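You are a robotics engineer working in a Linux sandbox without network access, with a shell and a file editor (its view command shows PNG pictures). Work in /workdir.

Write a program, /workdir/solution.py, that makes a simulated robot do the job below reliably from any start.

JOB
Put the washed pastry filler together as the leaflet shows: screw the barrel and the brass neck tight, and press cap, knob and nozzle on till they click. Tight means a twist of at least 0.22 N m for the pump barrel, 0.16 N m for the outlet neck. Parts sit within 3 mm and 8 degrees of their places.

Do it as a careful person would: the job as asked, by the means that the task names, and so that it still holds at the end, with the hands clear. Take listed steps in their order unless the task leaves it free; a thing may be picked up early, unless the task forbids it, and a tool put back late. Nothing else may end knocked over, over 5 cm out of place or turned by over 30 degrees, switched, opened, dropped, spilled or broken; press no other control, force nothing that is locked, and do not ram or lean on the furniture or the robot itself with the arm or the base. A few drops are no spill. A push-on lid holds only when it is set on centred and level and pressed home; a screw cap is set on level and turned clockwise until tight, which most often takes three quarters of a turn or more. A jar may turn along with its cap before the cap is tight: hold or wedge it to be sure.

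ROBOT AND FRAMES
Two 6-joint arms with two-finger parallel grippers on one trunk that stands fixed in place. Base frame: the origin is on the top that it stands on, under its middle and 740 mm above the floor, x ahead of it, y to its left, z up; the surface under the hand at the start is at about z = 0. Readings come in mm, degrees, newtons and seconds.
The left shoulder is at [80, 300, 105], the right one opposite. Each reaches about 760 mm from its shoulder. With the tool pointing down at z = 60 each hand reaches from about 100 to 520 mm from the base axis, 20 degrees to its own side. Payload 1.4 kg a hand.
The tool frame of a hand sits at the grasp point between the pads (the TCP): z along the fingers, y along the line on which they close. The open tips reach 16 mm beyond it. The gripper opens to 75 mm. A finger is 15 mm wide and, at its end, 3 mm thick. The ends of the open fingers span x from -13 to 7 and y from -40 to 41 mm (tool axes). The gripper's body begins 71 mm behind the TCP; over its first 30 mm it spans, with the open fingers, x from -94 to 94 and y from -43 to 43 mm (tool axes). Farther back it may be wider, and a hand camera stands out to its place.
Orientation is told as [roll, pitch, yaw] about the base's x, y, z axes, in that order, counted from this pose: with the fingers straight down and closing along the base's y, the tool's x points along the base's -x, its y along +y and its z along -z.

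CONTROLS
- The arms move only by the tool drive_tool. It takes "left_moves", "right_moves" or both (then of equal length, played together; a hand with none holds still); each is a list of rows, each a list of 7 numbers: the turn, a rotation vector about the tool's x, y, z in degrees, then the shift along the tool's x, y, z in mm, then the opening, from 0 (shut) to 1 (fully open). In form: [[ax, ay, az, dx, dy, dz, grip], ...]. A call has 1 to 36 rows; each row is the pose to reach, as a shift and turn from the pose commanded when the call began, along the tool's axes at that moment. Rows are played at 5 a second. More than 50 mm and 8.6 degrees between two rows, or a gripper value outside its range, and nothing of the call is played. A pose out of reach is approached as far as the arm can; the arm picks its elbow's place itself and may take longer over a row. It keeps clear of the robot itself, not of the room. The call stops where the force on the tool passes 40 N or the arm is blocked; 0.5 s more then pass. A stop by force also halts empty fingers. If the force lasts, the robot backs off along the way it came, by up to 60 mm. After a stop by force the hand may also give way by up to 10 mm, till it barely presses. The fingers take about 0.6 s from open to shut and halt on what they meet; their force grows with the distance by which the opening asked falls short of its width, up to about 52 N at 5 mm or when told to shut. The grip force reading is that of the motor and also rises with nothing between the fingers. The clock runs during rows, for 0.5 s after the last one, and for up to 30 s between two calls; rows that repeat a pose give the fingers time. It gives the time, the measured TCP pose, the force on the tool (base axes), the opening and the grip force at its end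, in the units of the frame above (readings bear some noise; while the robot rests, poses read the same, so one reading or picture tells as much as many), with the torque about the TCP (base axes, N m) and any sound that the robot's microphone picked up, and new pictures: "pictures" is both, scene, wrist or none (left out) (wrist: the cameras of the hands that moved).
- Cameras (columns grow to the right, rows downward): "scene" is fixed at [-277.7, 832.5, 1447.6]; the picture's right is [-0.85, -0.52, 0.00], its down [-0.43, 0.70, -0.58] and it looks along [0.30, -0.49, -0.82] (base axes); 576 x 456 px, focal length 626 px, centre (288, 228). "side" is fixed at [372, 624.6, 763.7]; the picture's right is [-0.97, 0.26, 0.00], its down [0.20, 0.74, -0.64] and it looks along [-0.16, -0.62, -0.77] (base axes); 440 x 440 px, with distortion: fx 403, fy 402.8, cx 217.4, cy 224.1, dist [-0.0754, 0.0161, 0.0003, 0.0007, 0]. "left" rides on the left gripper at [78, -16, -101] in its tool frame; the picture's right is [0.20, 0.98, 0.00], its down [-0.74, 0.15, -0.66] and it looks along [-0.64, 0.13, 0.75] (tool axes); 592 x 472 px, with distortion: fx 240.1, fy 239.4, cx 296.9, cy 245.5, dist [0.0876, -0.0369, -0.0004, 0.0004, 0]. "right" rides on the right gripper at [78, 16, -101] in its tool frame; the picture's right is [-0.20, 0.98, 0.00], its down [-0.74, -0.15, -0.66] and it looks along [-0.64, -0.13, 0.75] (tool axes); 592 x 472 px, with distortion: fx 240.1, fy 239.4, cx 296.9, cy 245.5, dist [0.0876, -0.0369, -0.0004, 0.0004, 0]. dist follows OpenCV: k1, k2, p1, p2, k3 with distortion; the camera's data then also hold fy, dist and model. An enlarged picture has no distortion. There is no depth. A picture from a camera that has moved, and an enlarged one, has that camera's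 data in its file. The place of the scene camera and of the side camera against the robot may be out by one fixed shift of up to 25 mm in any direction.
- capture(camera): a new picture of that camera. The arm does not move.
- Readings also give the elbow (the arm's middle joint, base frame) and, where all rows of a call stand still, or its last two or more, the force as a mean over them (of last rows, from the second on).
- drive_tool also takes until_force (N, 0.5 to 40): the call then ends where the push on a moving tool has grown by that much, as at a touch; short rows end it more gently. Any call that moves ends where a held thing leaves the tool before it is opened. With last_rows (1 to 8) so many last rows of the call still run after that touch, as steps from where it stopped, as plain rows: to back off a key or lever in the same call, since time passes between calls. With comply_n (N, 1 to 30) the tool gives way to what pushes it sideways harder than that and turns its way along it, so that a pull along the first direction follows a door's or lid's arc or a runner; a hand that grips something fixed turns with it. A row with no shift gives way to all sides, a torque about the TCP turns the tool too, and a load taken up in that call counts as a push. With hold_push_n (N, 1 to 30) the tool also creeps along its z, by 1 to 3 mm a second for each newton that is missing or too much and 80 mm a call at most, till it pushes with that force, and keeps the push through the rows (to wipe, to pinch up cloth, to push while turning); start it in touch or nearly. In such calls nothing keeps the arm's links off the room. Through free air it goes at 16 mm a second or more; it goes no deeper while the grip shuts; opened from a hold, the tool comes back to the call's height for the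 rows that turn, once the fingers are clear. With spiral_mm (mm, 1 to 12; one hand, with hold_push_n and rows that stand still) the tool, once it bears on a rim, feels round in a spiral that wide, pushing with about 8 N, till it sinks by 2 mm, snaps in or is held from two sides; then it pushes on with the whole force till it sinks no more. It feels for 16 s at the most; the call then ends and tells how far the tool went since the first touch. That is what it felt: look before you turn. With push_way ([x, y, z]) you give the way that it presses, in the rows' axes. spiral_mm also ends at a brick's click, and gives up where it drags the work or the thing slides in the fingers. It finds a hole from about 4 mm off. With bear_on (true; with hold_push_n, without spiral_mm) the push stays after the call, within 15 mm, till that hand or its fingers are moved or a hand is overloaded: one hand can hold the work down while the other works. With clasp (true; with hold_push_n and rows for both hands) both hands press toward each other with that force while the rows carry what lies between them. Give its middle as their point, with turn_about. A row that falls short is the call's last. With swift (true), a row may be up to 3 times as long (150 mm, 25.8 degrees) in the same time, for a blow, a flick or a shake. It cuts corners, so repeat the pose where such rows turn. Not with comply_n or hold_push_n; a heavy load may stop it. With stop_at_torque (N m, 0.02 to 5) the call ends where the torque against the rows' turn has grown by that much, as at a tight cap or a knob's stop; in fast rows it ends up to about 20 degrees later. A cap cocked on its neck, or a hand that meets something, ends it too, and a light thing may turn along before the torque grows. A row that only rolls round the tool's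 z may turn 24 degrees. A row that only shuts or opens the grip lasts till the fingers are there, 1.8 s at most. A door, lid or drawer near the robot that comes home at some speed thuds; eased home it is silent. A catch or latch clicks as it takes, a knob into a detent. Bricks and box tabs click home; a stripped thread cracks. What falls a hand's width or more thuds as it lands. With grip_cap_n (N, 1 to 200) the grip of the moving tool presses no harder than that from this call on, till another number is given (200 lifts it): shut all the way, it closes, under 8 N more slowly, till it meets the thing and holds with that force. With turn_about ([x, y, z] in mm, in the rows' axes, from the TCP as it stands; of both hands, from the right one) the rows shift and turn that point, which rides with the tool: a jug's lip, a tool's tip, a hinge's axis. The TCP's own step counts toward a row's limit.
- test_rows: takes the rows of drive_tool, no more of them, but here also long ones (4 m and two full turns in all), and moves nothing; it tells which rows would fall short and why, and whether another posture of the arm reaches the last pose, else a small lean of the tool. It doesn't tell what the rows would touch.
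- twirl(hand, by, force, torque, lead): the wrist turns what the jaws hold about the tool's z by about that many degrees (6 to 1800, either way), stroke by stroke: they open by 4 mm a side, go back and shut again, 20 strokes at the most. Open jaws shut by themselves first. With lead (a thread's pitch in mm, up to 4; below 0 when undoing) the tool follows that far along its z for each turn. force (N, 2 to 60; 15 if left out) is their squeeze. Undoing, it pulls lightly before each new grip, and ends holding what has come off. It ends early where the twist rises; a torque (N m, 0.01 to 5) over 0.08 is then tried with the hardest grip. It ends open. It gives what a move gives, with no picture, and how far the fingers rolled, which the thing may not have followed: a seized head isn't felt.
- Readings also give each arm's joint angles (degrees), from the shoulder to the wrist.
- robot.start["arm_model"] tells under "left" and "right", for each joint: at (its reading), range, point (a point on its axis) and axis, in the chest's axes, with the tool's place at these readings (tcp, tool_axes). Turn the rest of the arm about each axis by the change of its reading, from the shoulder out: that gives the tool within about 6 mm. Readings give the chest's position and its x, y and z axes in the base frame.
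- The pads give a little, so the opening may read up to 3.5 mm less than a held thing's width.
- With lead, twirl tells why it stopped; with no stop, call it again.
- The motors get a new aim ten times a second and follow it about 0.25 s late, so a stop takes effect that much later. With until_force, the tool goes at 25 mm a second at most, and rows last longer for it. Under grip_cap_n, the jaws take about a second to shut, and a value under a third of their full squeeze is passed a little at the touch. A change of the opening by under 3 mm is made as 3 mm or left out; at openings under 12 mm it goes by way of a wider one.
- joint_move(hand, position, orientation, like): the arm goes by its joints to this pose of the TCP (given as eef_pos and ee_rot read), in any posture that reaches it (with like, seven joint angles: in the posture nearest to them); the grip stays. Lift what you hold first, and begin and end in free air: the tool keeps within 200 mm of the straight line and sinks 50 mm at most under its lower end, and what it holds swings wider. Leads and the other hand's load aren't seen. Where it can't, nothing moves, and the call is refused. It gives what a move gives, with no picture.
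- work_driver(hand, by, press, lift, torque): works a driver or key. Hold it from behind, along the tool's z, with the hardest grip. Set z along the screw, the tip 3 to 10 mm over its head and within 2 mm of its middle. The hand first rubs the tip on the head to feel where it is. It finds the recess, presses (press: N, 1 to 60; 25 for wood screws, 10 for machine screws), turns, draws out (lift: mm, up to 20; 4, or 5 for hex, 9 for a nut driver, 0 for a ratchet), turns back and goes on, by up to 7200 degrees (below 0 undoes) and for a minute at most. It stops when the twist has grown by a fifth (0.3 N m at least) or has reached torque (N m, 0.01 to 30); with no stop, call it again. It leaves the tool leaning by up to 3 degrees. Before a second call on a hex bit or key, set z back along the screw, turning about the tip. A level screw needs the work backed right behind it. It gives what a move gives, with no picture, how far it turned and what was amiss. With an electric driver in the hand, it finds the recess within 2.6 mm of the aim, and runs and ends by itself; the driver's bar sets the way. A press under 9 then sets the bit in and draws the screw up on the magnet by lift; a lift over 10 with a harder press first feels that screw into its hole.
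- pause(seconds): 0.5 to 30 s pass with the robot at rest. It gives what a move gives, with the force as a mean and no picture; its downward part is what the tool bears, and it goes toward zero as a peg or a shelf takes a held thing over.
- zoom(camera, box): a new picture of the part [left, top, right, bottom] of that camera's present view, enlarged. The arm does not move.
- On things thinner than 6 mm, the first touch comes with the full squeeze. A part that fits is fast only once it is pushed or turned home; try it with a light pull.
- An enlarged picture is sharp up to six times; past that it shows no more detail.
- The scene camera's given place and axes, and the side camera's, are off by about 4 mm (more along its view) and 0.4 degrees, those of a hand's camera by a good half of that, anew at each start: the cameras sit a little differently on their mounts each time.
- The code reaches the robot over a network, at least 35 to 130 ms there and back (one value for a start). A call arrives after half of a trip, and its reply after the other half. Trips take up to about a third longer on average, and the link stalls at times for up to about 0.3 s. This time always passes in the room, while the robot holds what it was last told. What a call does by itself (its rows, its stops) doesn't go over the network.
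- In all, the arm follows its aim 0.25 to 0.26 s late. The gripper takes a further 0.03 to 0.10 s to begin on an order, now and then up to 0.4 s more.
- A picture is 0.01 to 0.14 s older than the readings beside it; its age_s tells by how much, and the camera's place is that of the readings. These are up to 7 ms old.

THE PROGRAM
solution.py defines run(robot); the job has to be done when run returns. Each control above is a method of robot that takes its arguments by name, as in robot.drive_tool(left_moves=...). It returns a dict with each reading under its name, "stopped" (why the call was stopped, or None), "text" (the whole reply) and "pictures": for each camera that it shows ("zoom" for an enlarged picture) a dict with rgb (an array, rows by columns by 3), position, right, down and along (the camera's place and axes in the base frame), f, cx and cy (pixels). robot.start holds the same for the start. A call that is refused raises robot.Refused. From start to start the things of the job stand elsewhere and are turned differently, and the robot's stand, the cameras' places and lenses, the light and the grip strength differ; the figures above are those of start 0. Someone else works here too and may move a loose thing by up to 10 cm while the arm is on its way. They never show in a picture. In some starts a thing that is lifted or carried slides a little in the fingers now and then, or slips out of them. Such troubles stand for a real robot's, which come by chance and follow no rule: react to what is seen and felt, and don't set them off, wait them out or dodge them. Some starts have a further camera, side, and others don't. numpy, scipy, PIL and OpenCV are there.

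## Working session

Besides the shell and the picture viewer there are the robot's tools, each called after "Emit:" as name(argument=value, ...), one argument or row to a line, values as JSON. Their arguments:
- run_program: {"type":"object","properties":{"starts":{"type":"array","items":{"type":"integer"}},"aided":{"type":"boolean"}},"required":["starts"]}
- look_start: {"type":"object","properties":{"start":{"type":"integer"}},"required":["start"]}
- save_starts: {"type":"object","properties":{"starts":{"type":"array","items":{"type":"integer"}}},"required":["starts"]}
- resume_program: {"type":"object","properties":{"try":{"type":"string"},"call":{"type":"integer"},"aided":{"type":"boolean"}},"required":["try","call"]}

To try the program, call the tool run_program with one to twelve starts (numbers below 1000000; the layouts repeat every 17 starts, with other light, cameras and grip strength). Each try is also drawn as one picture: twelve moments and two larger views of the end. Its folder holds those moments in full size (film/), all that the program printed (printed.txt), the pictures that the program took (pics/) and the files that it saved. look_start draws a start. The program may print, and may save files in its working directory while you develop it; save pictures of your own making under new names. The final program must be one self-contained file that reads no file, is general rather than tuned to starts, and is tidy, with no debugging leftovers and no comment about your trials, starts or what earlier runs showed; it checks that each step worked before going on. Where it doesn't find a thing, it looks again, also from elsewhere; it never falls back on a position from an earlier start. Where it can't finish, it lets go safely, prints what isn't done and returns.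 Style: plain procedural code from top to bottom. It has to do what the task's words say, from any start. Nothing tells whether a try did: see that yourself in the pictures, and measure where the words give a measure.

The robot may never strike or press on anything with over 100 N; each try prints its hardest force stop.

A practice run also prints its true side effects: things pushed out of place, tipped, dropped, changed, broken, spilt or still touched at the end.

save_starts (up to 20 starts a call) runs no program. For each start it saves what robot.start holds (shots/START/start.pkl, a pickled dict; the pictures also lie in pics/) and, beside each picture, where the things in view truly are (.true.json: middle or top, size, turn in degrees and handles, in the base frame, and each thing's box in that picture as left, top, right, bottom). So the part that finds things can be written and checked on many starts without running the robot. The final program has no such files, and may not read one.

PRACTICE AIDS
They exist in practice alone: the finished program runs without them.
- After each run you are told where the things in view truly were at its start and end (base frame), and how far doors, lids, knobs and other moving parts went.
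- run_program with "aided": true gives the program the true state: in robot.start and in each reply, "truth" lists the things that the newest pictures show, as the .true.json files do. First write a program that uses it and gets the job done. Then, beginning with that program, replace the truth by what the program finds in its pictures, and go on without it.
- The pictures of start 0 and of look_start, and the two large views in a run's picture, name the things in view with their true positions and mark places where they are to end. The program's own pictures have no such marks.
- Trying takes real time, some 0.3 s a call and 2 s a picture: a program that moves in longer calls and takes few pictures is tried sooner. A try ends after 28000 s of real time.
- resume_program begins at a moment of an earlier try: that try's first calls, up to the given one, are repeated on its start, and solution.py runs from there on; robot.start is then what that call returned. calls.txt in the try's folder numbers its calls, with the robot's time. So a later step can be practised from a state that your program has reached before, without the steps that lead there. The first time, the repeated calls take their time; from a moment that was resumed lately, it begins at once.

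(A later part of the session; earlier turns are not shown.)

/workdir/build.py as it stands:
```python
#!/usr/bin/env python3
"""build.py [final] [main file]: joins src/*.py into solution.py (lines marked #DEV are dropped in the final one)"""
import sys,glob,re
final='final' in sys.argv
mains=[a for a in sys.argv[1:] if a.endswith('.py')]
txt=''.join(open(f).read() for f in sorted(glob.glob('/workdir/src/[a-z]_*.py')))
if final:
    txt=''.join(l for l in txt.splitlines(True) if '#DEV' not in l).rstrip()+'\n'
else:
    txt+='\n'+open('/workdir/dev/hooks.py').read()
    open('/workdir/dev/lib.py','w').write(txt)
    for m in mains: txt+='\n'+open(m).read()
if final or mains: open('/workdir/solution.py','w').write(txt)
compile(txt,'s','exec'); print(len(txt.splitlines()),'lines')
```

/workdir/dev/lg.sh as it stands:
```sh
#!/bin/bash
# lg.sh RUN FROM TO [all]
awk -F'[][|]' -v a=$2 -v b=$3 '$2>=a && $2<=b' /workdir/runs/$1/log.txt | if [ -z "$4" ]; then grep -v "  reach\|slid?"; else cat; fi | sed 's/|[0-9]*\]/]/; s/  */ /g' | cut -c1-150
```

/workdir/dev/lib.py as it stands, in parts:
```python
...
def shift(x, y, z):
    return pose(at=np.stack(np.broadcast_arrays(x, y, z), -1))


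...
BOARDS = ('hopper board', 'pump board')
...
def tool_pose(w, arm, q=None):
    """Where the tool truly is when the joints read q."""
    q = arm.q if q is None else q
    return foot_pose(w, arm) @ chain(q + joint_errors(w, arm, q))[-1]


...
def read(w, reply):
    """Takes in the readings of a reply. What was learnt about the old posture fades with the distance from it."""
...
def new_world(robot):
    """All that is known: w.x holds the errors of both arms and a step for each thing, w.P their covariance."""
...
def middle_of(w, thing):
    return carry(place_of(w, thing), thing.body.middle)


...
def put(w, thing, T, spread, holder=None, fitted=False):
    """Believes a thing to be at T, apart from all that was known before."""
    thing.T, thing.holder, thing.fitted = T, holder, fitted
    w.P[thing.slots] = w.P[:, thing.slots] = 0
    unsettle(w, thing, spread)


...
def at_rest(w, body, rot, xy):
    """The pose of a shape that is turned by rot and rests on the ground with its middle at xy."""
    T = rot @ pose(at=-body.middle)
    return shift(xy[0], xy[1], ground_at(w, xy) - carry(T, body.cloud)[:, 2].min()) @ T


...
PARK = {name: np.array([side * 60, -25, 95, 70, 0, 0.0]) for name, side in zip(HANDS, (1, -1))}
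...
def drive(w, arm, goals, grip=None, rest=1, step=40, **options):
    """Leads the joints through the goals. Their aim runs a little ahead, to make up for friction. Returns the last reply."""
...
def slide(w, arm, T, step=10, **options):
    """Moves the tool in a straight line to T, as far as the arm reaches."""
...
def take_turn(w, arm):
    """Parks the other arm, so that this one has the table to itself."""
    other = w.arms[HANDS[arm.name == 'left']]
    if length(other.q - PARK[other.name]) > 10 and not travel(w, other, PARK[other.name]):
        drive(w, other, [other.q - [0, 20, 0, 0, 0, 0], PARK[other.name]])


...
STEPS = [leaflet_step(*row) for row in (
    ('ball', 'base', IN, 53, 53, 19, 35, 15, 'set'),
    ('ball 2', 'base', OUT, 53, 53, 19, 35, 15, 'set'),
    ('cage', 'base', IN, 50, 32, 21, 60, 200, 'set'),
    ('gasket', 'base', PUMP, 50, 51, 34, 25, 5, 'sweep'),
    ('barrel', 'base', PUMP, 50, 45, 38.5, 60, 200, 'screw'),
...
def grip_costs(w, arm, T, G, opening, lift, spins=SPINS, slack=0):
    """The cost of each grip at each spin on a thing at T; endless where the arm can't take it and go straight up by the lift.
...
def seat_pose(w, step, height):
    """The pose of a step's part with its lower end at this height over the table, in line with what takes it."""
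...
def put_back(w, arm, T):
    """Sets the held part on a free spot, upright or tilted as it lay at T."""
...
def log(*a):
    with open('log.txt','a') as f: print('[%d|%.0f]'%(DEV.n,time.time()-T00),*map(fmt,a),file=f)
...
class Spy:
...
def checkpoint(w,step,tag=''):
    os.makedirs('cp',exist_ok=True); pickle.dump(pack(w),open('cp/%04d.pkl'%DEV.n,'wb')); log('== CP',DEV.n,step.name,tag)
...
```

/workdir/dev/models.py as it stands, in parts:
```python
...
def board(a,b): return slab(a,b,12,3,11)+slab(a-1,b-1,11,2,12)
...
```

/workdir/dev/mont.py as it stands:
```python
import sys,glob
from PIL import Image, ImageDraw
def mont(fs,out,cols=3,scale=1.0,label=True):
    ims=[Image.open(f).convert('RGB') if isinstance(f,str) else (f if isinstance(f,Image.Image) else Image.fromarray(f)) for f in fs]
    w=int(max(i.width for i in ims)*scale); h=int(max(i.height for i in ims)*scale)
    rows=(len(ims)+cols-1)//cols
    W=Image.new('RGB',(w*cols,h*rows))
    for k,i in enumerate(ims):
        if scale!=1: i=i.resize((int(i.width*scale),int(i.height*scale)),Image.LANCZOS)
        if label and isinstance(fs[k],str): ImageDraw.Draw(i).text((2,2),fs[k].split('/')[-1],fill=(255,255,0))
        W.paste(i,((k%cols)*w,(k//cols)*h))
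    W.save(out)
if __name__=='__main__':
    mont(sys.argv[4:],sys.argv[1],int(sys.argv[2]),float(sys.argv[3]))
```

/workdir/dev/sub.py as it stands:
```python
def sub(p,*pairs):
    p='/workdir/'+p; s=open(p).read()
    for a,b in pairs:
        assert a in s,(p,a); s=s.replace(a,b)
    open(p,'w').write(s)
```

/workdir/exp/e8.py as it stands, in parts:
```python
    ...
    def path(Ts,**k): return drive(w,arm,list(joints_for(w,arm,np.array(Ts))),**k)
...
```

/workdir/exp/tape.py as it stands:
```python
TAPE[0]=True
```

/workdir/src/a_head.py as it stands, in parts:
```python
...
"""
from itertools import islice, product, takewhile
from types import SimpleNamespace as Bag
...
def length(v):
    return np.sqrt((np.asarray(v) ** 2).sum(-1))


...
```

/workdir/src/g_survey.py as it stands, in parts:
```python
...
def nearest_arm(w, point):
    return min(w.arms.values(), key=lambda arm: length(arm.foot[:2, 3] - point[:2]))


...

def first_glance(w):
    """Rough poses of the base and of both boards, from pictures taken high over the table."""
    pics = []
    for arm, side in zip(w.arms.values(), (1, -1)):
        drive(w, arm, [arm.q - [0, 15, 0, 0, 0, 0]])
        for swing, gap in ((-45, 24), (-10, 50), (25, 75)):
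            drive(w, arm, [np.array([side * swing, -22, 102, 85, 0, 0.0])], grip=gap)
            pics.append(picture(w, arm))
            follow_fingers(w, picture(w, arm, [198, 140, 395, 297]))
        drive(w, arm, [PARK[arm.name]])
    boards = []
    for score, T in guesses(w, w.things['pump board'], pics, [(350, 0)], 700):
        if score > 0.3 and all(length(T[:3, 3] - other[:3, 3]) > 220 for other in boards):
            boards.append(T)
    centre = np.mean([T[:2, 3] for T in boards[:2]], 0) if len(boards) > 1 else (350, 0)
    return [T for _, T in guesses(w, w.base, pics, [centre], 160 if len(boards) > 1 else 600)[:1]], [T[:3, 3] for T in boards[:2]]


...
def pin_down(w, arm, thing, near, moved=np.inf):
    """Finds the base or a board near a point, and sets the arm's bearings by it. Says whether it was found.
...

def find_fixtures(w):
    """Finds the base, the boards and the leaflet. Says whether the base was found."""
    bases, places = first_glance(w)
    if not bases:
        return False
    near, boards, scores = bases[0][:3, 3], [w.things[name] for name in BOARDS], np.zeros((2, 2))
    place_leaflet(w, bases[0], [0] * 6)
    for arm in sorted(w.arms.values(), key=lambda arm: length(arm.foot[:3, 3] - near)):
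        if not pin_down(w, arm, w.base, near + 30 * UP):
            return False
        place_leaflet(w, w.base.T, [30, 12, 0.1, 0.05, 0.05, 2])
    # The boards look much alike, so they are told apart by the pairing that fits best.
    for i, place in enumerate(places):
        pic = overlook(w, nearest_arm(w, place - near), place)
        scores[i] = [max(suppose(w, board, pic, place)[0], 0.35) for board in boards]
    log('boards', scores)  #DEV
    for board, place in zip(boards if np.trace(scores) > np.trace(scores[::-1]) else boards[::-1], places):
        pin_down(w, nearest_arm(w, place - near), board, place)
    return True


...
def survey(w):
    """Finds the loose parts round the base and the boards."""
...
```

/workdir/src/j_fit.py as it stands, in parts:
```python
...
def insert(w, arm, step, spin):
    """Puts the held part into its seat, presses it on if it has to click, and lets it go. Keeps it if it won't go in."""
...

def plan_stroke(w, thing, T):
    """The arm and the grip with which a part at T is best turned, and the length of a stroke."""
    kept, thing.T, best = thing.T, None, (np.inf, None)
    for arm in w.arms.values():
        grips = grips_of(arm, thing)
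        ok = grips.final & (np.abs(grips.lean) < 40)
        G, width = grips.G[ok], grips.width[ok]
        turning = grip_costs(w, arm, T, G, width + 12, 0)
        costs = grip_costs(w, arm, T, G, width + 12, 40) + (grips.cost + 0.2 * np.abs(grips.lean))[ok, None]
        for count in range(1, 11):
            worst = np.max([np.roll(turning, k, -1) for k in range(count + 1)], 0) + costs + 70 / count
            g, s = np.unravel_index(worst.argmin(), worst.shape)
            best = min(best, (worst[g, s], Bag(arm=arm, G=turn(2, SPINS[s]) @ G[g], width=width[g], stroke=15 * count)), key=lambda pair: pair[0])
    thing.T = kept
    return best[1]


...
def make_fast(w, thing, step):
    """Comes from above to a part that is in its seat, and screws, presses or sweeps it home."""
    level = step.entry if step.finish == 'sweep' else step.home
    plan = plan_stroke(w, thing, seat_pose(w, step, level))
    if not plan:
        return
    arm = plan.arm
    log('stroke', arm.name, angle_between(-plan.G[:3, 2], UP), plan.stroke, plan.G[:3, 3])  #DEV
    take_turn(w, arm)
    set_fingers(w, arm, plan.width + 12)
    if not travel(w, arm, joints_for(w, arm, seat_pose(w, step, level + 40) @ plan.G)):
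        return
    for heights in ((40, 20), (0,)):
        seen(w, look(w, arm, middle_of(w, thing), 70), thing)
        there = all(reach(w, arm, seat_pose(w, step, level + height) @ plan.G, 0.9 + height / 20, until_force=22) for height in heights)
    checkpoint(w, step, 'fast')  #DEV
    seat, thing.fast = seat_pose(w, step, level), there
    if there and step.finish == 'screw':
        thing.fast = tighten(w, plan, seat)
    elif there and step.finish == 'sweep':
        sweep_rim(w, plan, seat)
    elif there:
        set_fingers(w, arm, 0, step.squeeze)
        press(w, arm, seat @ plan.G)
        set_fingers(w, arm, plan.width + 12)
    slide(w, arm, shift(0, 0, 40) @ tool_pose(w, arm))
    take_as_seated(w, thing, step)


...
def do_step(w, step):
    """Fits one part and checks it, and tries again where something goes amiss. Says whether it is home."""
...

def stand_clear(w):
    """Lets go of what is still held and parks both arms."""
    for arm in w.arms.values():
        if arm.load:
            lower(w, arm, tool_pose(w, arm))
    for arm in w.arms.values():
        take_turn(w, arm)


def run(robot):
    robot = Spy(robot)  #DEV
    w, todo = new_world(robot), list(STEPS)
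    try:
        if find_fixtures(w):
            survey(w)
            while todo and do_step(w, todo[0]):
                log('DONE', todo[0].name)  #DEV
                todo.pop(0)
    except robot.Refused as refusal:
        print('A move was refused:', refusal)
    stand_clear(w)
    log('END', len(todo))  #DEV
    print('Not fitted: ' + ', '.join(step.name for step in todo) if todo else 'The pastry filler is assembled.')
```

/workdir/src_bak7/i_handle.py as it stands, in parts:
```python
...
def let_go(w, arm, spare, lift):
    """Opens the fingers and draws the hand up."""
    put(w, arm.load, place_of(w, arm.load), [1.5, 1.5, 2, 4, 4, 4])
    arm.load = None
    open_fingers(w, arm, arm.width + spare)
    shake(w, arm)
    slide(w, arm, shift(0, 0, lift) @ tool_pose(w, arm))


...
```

```bash
cd /workdir; dev/lg.sh 037_start95 259 500 | grep -v "  turn" | head -70
```

```text
[259] == CP 259 barrel 
[263] inspect barrel [403.0 -86.5 49.5] 0 None
[277] search barrel 0 170 6 [ 731 -182 19] yaw -180 tilt 90
[305] search barrel 140 400 13 [ 731 -182 19] yaw -180 tilt 90
[309] ribs 4.10
[309] inspect barrel [725.5 -173.5 16.1] 0.59 [-2.4 0.6 -2.8] tilt 90/90
[309] plan barrel right lean -90 G [-13.5 0.0 49.0] first 129.67 last inf onward 37.14 47
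[312] see barrel (0.50 1 3.40 [1.9 1.3 4.0 0.1 -0.2 -0.1]) 0 [-1.3 0.6 0.7] tilt 90/90
[318] see barrel (0.55 1 1.72 [1.4 -0.8 -1.5 -0.1 -0.1 -0.2]) 0 [-1.6 0.5 0.6] tilt 90/90
[326] close barrel [0.9 -2.5 -0.9 0.5 0.6 -0.2]
[327] gap 39.40 40
[329] see barrel (0.51 0.93 0.44 [1.1 0.8 -0.4 0.2 -0.1 -0.2]) 0 [-2.6 1.5 1.3] tilt 89/89
[329] set down [130.0 -97.5 20.1] 0 36.88
[333] see barrel (0.34 0.91 9.60 [0.8 2.0 -0.1 0.8 -0.1 0.3]) 2 [ 0.5 -1.5 2.4] tilt 89/87
[340] == CP 340 barrel 
[344] ribs 3.77
[344] inspect barrel [130.0 -60.0 20.1] 0.62 [ 1.6 -0.7 0.7] tilt 90/90
[344] plan barrel left lean 44 G [1.4 0.0 52.9] first 8.27 last 8.70 onward 8.70 0
[348] see barrel (0.50 1 0.46 [0.14 -0.40 0.89 0.02 0.06 -0.01]) 1 [ 0.9 -0.3 0.9] tilt 90/90
[355] see barrel (0.51 1 1.89 [-0.61 0.10 -0.42 0.11 -0.07 0.06]) 1 [ 1.1 -0.5 1. ] tilt 90/90
[360] close barrel [0.49 -0.28 0.37 -0.20 -0.04 -0.27]
[361] gap 38.30 40
[363] see barrel (0.53 1 0.09 [-0.36 -0.18 0.20 0.14 0.28 0.11]) 1 [ 0.9 -0.5 0.9] tilt 88/88
[366] see barrel (0.71 1 0.20 [-0.07 0.15 -0.17 0.17 0.06 -0.01]) 3 [ 0.1 -0.4 0.7] tilt 1/1
[366] over seat [-0.9 0.1 -2.9 0.4 0.9 -0.2]
[369] see barrel (0.61 1 0.15 [0.10 -0.08 -0.12 -0.04 -0.03 0.04]) 2 [-0.1 0.2 0.6] tilt 0/1
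[369] over seat [0.4 -0.8 -2.0 0.1 -0.1 0.0]
[371] == CP 371 barrel held 78
[373] see barrel (0.59 1 0.35 [-0.53 -0.29 0.13 -0.35 0.58 -0.02]) 2 [ 0.3 -0. 0.7] tilt 0/0
[373] depth 4.91 [-0.90 -0.20 0.60] [-0.16 0.19 -0.18 0.26 -0.13 -0.05]
[374] down 45.14 [-0.4 1.0 0.4]
[378] see barrel (0.55 1 0.51 [0.16 0.23 -0.12 0.01 -0.04 0.00]) 5 [-0.6 0.3 0.5] tilt 0/0
[378] true 44.92 [345 103 82] yaw -73 tilt 0 (45.00 120.00)
[378] == CP 378 barrel 
[378] stroke left 0.00 150 [0.7 -0.7 53.0]
[381] see barrel (0.56 1 0.39 [0.10 0.00 -0.11 0.07 -0.16 0.00]) 3 [-0.5 0.3 -0.6] tilt 0/0
[383] see barrel (0.56 1 1.78 [0.08 -0.01 -0.30 0.18 0.02 0.01]) 2 [-0.4 0.3 0.3] tilt 0/0
[384] STOP drive_tool stopped in row 3 (left hand): the force on the tool passed its limit at 47 N (the readings are from after the 
[384] == CP 384 barrel fast
[387] see barrel (0.49 1 0.06 [-0.03 0.04 -0.03 -0.05 0.01 0.00]) 2 [-0.2 0.3 -0.2] tilt 1/0
[387] true 45.16 [345 103 83] yaw -69 tilt 0 (45.00 120.00)
[387] == CP 387 barrel 
[387] stroke left 0.00 150 [0.7 -0.7 53.0]
[390] see barrel (0.58 1 0.80 [0.13 0.09 -0.05 0.25 -0.12 -0.00]) 2 [-0.1 0.2 -0.3] tilt 0/0
[393] see barrel (0.56 1 0.29 [-0.16 0.06 -0.09 0.07 0.06 0.01]) 2 [-0.2 0.2 -0.3] tilt 0/0
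[394] == CP 394 barrel fast
[396] turn False False 39.40 [3.3 -0.3 6.6] [-0.08 -0.03 0.08] [-0.18 0.25 -0.31 0.27 0.68 0.63]
[400] turn False False 39.20 [1.8 -3.0 -0.4] [-0.09 -0.56 0.10] [-0.1 -0.6 0.5 -0.5 0.4 1.6]
[404] turn False False 38.60 [3.5 -3.9 2.4] [0.05 0.01 0.06] [-0.09 -0.09 -0.05 0.04 0.17 0.71]
[408] turn False False 38.30 [2.0 -1.6 2.4] [-0.39 -0.62 0.08] [-0.0 -0.4 0.4 -0.4 0.3 1.5]
[412] turn False False 38.30 [1.9 -2.0 2.3] [0.11 0.15 0.11] [-0.06 0.07 -0.24 0.16 0.20 0.58]
[416] turn False False 38.30 [5.2 -3.8 1.9] [0.19 0.36 0.08] [-0.02 -0.01 -0.14 0.13 0.01 0.62]
[420] turn False False 38.60 [-2.7 2.2 -0.1] [-0.10 -0.11 0.08] [-0.04 -0.03 -0.02 -0.05 0.09 0.50]
[424] STOP drive_tool stopped in row 9 (left hand): the torque grew by the amount asked; the commanded pose is now the measured one
[424] turn True False 38.30 [4.0 -1.8 4.2] [-0.28 0.14 -0.34] [-0.11 -0.14 0.17 -0.30 -0.10 0.47]
[429] turn False True 39.70 [-2.7 -0.4 0.6] [-0.03 -0.05 0.74] [0.0 0.5 -0.8 -0.7 -0.5 6.8]
[434] see barrel (0.56 1 0.13 [0.05 0.07 -0.03 -0.04 0.01 0.00]) 2 [0.4 0.4 0.6] tilt 1/0
[434] true 39.00 [345 103 76] yaw -83 tilt 0 (39.00 114.00)
[434] == CP 434 barrel end
```

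```bash
cd /workdir; dev/lg.sh 037_start95 378 395 all; sed -n '119,136p' runs/037_start95/q.txt | head -0; awk '$1>=378 && $1<=395' runs/037_start95/q.txt | cut -d' ' -f1-12; grep STOP runs/037_start95/log.txt | head -2; cd runs/037_start95; python3 ../../dev/mont.py /tmp/m.png 3 0.8 ov/381_barrel.jpg ov/383_barrel.jpg ov/393_barrel.jpg
```

```text
[378] see barrel (0.55 1 0.51 [0.16 0.23 -0.12 0.01 -0.04 0.00]) 5 [-0.6 0.3 0.5] tilt 0/0
[378] true 44.92 [345 103 82] yaw -73 tilt 0 (45.00 120.00)
[378] == CP 378 barrel 
[378] stroke left 0.00 150 [0.7 -0.7 53.0]
[381] see barrel (0.56 1 0.39 [0.10 0.00 -0.11 0.07 -0.16 0.00]) 3 [-0.5 0.3 -0.6] tilt 0/0
[383] see barrel (0.56 1 1.78 [0.08 -0.01 -0.30 0.18 0.02 0.01]) 2 [-0.4 0.3 0.3] tilt 0/0
[384] STOP drive_tool stopped in row 3 (left hand): the force on the tool passed its limit at 47 N (the readings are from after the 
[384] == CP 384 barrel fast
[387] see barrel (0.49 1 0.06 [-0.03 0.04 -0.03 -0.05 0.01 0.00]) 2 [-0.2 0.3 -0.2] tilt 1/0
[387] true 45.16 [345 103 83] yaw -69 tilt 0 (45.00 120.00)
[387] == CP 387 barrel 
[387] stroke left 0.00 150 [0.7 -0.7 53.0]
[390] see barrel (0.58 1 0.80 [0.13 0.09 -0.05 0.25 -0.12 -0.00]) 2 [-0.1 0.2 -0.3] tilt 0/0
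[391] reach [1.3 1.2 -0.9]
[392] reach [-0.1 0.5 -1.4]
[393] see barrel (0.56 1 0.29 [-0.16 0.06 -0.09 0.07 0.06 0.01]) 2 [-0.2 0.2 -0.3] tilt 0/0
[394] reach [0.02 -0.69 -0.47]
[394] == CP 394 barrel fast
379 drive_tool 77.4 22.4 0.0 107.3 74.9 135.5 -88.8 0.7 1.4 1.0
380 drive_tool 28.3 14.4 0.0 85.4 76.4 86.9 70.6 -6.0 2.2 6.5
382 drive_tool 28.6 15.4 0.0 84.5 77.5 87.1 71.2 -5.5 4.5 20.1
384 drive_tool 28.5 13.6 0.0 86.8 75.6 86.3 71.6 -1.6 4.4 15.1
385 drive_tool 28.4 15.6 0.0 76.3 85.3 86.3 71.5 -3.7 2.6 -3.6
386 drive_tool 32.3 -4.4 0.0 101.7 52.4 90.6 15.9 4.2 -1.6 1.7
388 drive_tool 32.3 -4.4 0.0 101.8 52.3 90.6 15.7 3.5 -1.7 1.1
389 drive_tool 28.7 15.5 0.0 85.0 75.0 88.8 70.8 -2.2 0.2 -0.5
391 drive_tool 28.8 15.7 0.0 85.1 75.1 88.5 72.0 -3.4 2.0 -0.9
392 drive_tool 28.9 15.9 0.0 89.5 70.9 88.2 72.2 -0.8 0.2 1.8
394 drive_tool 29.0 16.0 0.0 93.7 66.2 88.0 72.3 0.3 0.7 0.7
395 drive_tool 29.0 16.2 0.0 93.6 66.3 87.9 72.2 4.3 -2.2 6.6
[384|552] STOP drive_tool stopped in row 3 (left hand): the force on the tool passed its limit at 47 N (the readings are from after the 
[424|699] STOP drive_tool stopped in row 9 (left hand): the torque grew by the amount asked; the commanded pose is now the measured one
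```

View /tmp/m.png

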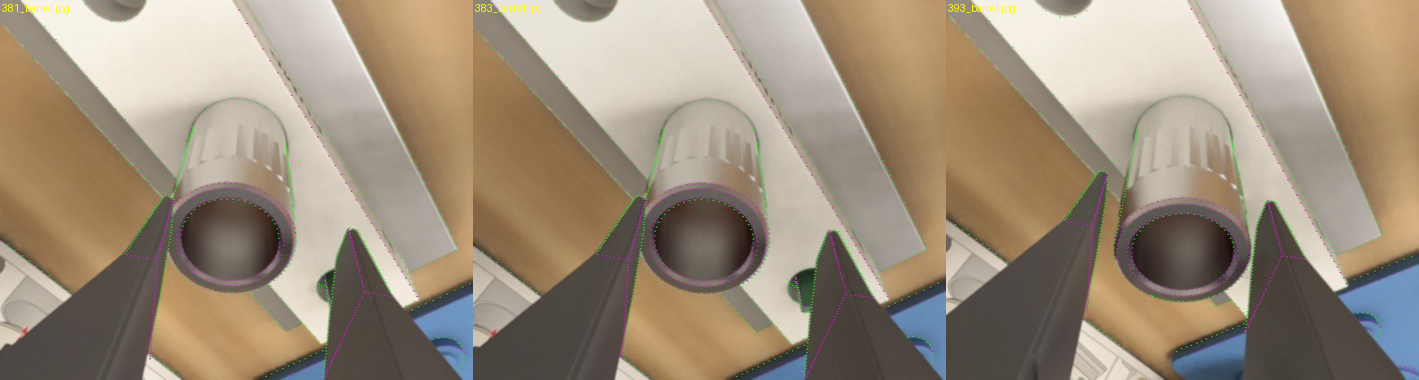

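```bash
cd /workdir; python3 - <<'E'
import sys; sys.path.insert(0,'dev')
from sub import sub
sub('src/j_fit.py',("def plan_stroke(w, thing, T):","def plan_stroke(w, thing, T, lift):"),
("costs = grip_costs(w, arm, T, G, width + 12, 40)","costs = grip_costs(w, arm, T, G, width + 12, lift)"),
("""    plan = plan_stroke(w, thing, seat_pose(w, step, level))
""","""    lift = 56 if step.finish == 'screw' else 40
    plan = plan_stroke(w, thing, seat_pose(w, step, level), lift)
"""),
("seat_pose(w, step, level + 40) @ plan.G","seat_pose(w, step, level + lift) @ plan.G"),
("for heights in ((40, 20), (0,)):","for heights in ((lift, 20), (0,)):"),
("""for height in heights)
    checkpoint(w, step, 'fast')""","""for height in heights)
        if not there:
            break
    checkpoint(w, step, 'fast')"""),
("    slide(w, arm, shift(0, 0, 40) @ tool_pose(w, arm))\n    take_as_seated","    slide(w, arm, shift(0, 0, lift) @ tool_pose(w, arm))\n    take_as_seated"))
E
grep -h "stroke" runs/03[1-6]*/log.txt | awk '{print $3,$4,$5,$NF}' | sort | uniq -c | sort -rn | head -30; cat dev/fake.py | head -60
```

```text
     18 left 0.00 150 18.0]
     13 right 20.00 150 33.0]
      9 right 0.00 150 18.0]
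      7 left 0.00 150 53.0]
      5 right 10.00 135 52.8]
      5 left 0.00 150 34.0]
      4 right 10.00 150 52.8]
      4 right 10.00 135 33.7]
      4 left 10.00 135 52.8]
      2 left 10.00 150 52.8]
      1 right 10.00 105 33.7]
      1 right 0.00 150 53.0]
      1 right 0.00 120 34.0]
      1 left 20.00 120 52.5]
"""Kinematic dry run of the whole job on the saved layouts: catches crashes and missing plans."""
import sys; sys.path.insert(0,'/workdir/dev')
from lib import *
import lib
class Fake:
    Refused=type('R',(Exception,),{})
    def __init__(s,start):
        s.start=start; s.T={}; s.gap={h:75. for h in HANDS}; s.width=0; s.t=0; s.twist=0; s.n=0
        for h in HANDS: s.T[h]=pose(Rotation.from_euler('xyz',start[h+'_ee_rot'],degrees=True).as_matrix()@FLANGE[:3,:3],start[h+'_eef_pos'])
    def drive_tool(s,left_moves=None,right_moves=None,**k):
        h='left' if left_moves else 'right'; rows=np.array(left_moves or right_moves,float); assert np.isfinite(rows).all() and 0<len(rows)<=36
        P=[np.eye(4)]+[screw(np.roll(r[:6],3)) for r in rows]
        for a,b in zip(P,P[1:]):
            m=unscrew(inverse(a)@b); assert length(m[:3])<=50 and length(m[3:])<=8.6,m
        s.T[h]=s.T[h]@P[-1]; s.gap[h]=rows[-1,6]*75 or s.width; s.t+=len(rows)*.2+.5; s.n+=1
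        r={'stopped':None,'text':''}
        if 'stop_at_torque' in k:
            s.twist+=len(rows)*7.5
            if s.twist>1080: r['stopped']='torque'; s.twist=0
        for g in HANDS:
            r.update({g+'_eef_pos':s.T[g][:3,3],g+'_ee_rot':Rotation.from_matrix(s.T[g][:3,:3]@FLANGE[:3,:3].T).as_euler('xyz',degrees=True),g+'_finger_gap':s.gap[g],g+'_force':[0,0,0],g+'_ft_torque':[0,0,1]})
        DEV.last=r; return r
def scatter(seed):
    rng=np.random.default_rng(seed)
    def change(w,st):
        t=w.things[st.name]
        if t.T is None: return
        c=middle_of(w,t); kept=t.T; t.T=None
        for _ in range(300):
            tilt=rng.choice([x for x in LOOKS[t.kind][1] if x not in (25,155,148,52,18)]) if t.kind not in ('hopper',) else 0
            a=rng.uniform(0,6.3); xy=c[:2]+rng.uniform(30,100)*np.array([np.cos(a),np.sin(a)])
            T=at_rest(w,t.body,turn(2,rng.uniform(0,360))@turn(1,tilt)@turn(2,rng.uniform(0,360)),xy); pts=carry(T,t.body.cloud)
            if xy[0]>40 and len({ground_at(w,p) for p in pts[::5]})==1 and ground_at(w,xy)<13 and all(distance_to(o.body,carry(inverse(place_of(w,o)),pts[pts[:,2]>pts[:,2].min()+1.5])).min()>1 for o in w.things.values() if o.T is not None): kept=T; break
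        t.T=kept
    return change
def dry(s,verbose=False,change=None):
    R=Fake(pickle.load(open(f'/workdir/shots/{s}/start.pkl','rb'))); w=new_world(R); notes=[]
    def lg(*a):
        if verbose or a[0] in ('no route',) : print(*map(fmt,a))
        if a[0]=='plan': notes.append('%s%d(%.0f)'%(a[2][0],a[4],a[8]+a[12]))
        if a[0]=='stroke': notes.append('S%s%d/%d'%(a[1][0],round(a[2]),a[3]))
    lib.log=lg; lib.checkpoint=lib.snap=lambda *a:None; lib.true_error=lambda *a:None
    lib.look=lambda w,arm,t,h:Bag(pose=camera_pose(w,arm),marks=[]); lib.seen=lib.ball_shows=lambda *a,**k:True; lib.slid_pose=lambda *a:None
    def insp(w,t):
        lo=min(carry(t.T,t.body.skin),key=lambda p:p[2]); t.T=shift(0,0,np.clip(ground_at(w,lo)-lo[2],0,4))@t.T
        return len(close_looks(w,middle_of(w,t),170+t.body.size,70,(15,45)))>0
    lib.inspect=insp
    if not hasattr(lib,'pick0'): lib.pick0,lib.press0,lib.plan_stroke0=lib.pick,lib.press,lib.plan_stroke
    def pk(w,t,plan,sq): R.width=plan.width; return lib.pick0(w,t,plan,sq)
    def pr(w,arm,tool): lib.press0(w,arm,tool); w.clicks+=1
    def ps(*a):
        p=lib.plan_stroke0(*a); R.width=p and p.width; return p
    lib.pick,lib.press,lib.plan_stroke=pk,pr,ps
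    if not os.path.exists(f'/workdir/dev/fits/fit{s}.pkl'): return
    P=pickle.load(open(f'/workdir/dev/fits/fit{s}.pkl','rb'))[0]; P['ball']=P.pop('ball for IN',None); P['ball 2']=P.pop('ball for OUT',None); P.setdefault('leaflet',P['base']@shift(0,256,0))
    for n,T in P.items(): put(w,w.things[n],T,[0]*6)
    for a in w.arms.values(): drive(w,a,[a.q-[0,15,0,0,0,0],PARK[a.name]])
    t0=time.time()
    for st in STEPS:
        t=w.things[st.name]; notes.append('| '+st.name[:4])
```

```bash
cd /workdir; df -h /workdir | tail -1; du -sh runs runs/036_start96 runs/036_start96/tape.pkl; grep -h "\] pin " runs/03[1-6]*/log.txt | awk '{print $4, $NF}' | sort -k2 -n | head -8; grep -h "boards" runs/03[1-6]*/log.txt | head -5; grep -c "no route" runs/03[1-6]*/log.txt | grep -v ":0"; grep -h "SLIPPED\|LOOSE\|WEDGED\|base again" runs/0{29,31,35,36}*/log.txt | awk '{print $2}' | sort | uniq -c
```

```text
/dev/vda        252G   18G   64G  22% /
16G	runs
hopper 0.46
hopper 0.47
hopper 0.48
hopper 0.48
hopper 0.49
hopper 0.49
base 0.50
hopper 0.50
[32|55] boards [0.46 0.67 0.51 0.46]
[33|57] boards [0.46 0.62 0.57 0.50]
[32|53] boards [0.48 0.65 0.54 0.49]
[32|54] boards [0.46 0.63 0.49 0.50]
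[32|48] boards [0.51 0.44 0.48 0.63]
      6 LOOSE
      7 SLIPPED
      1 WEDGED
      2 base
```

```bash
cd /workdir; python3 - <<'E'
import sys; sys.path.insert(0,'dev')
from sub import sub
sub('src/g_survey.py',("def first_glance(w):","def first_glance(w, aside):"),
("""        drive(w, arm, [arm.q - [0, 15, 0, 0, 0, 0]])
        for swing""","""        if length(arm.q - PARK[arm.name]) > 10:
            drive(w, arm, [arm.q - [0, 15, 0, 0, 0, 0]])
        for swing"""),
("np.array([side * swing, -22, 102, 85, 0, 0.0])","np.array([side * (swing + aside), -22, 102, 85 - aside / 2, 0, 0.0])"),
('''def find_fixtures(w):
    """Finds the base, the boards and the leaflet. Says whether the base was found."""
    bases, places = first_glance(w)
''','''def find_fixtures(w, aside):
    """Finds the base and the boards afresh, with the first glance turned aside by some degrees. Says whether all were found."""
    for name in ('base', *BOARDS, 'leaflet'):
        put(w, w.things[name], None, [0] * 6)
    bases, places = first_glance(w, aside)
'''),
("""        pin_down(w, nearest_arm(w, place - near), board, place)
    return True
""","""        pin_down(w, nearest_arm(w, place - near), board, place)
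    return all(board.T is not None for board in boards)
"""))
s=open('src/j_fit.py').read()
s=s[:s.index('def stand_clear(w):')]+'''def stand_clear(w):
    """Sets down what is still held and parks both arms."""
    for arm in w.arms.values():
        if arm.load:
            with suppress(Slipped):
                slide(w, arm, shift(0, 0, 45) @ tool_pose(w, arm))
                put_back(w, arm, at_rest(w, arm.load.body, np.eye(4), middle_of(w, arm.load)))
    for arm in w.arms.values():
        take_turn(w, arm)


def run(robot):
    robot = Spy(robot)  #DEV
    w, todo, surveyed = new_world(robot), list(STEPS), False
    for aside in (0, 14, 7):
        try:
            if not surveyed and (find_fixtures(w, aside) or aside and w.base.T is not None):
                survey(w)
                surveyed = True
            while surveyed and todo and do_step(w, todo[0]):
                log('DONE', todo[0].name)  #DEV
                todo.pop(0)
        except Exception as trouble:
            print('Broke off:', repr(trouble))
            import traceback; log('EXCEPTION', traceback.format_exc())  #DEV
        with suppress(robot.Refused):
            stand_clear(w)
        if not todo:
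            break
    log('END', len(todo))  #DEV
    print('Not fitted: ' + ', '.join(step.name for step in todo) if todo else 'The pastry filler is assembled.')
'''
open('src/j_fit.py','w').write(s)
sub('src/a_head.py',("from itertools import","from contextlib import suppress\nfrom itertools import"))
E
python3 build.py exp/tape.py; du -sh runs/036_start96 runs/036_start96/tape.pkl
```

```text
2115 lines
203M	runs/036_start96
```

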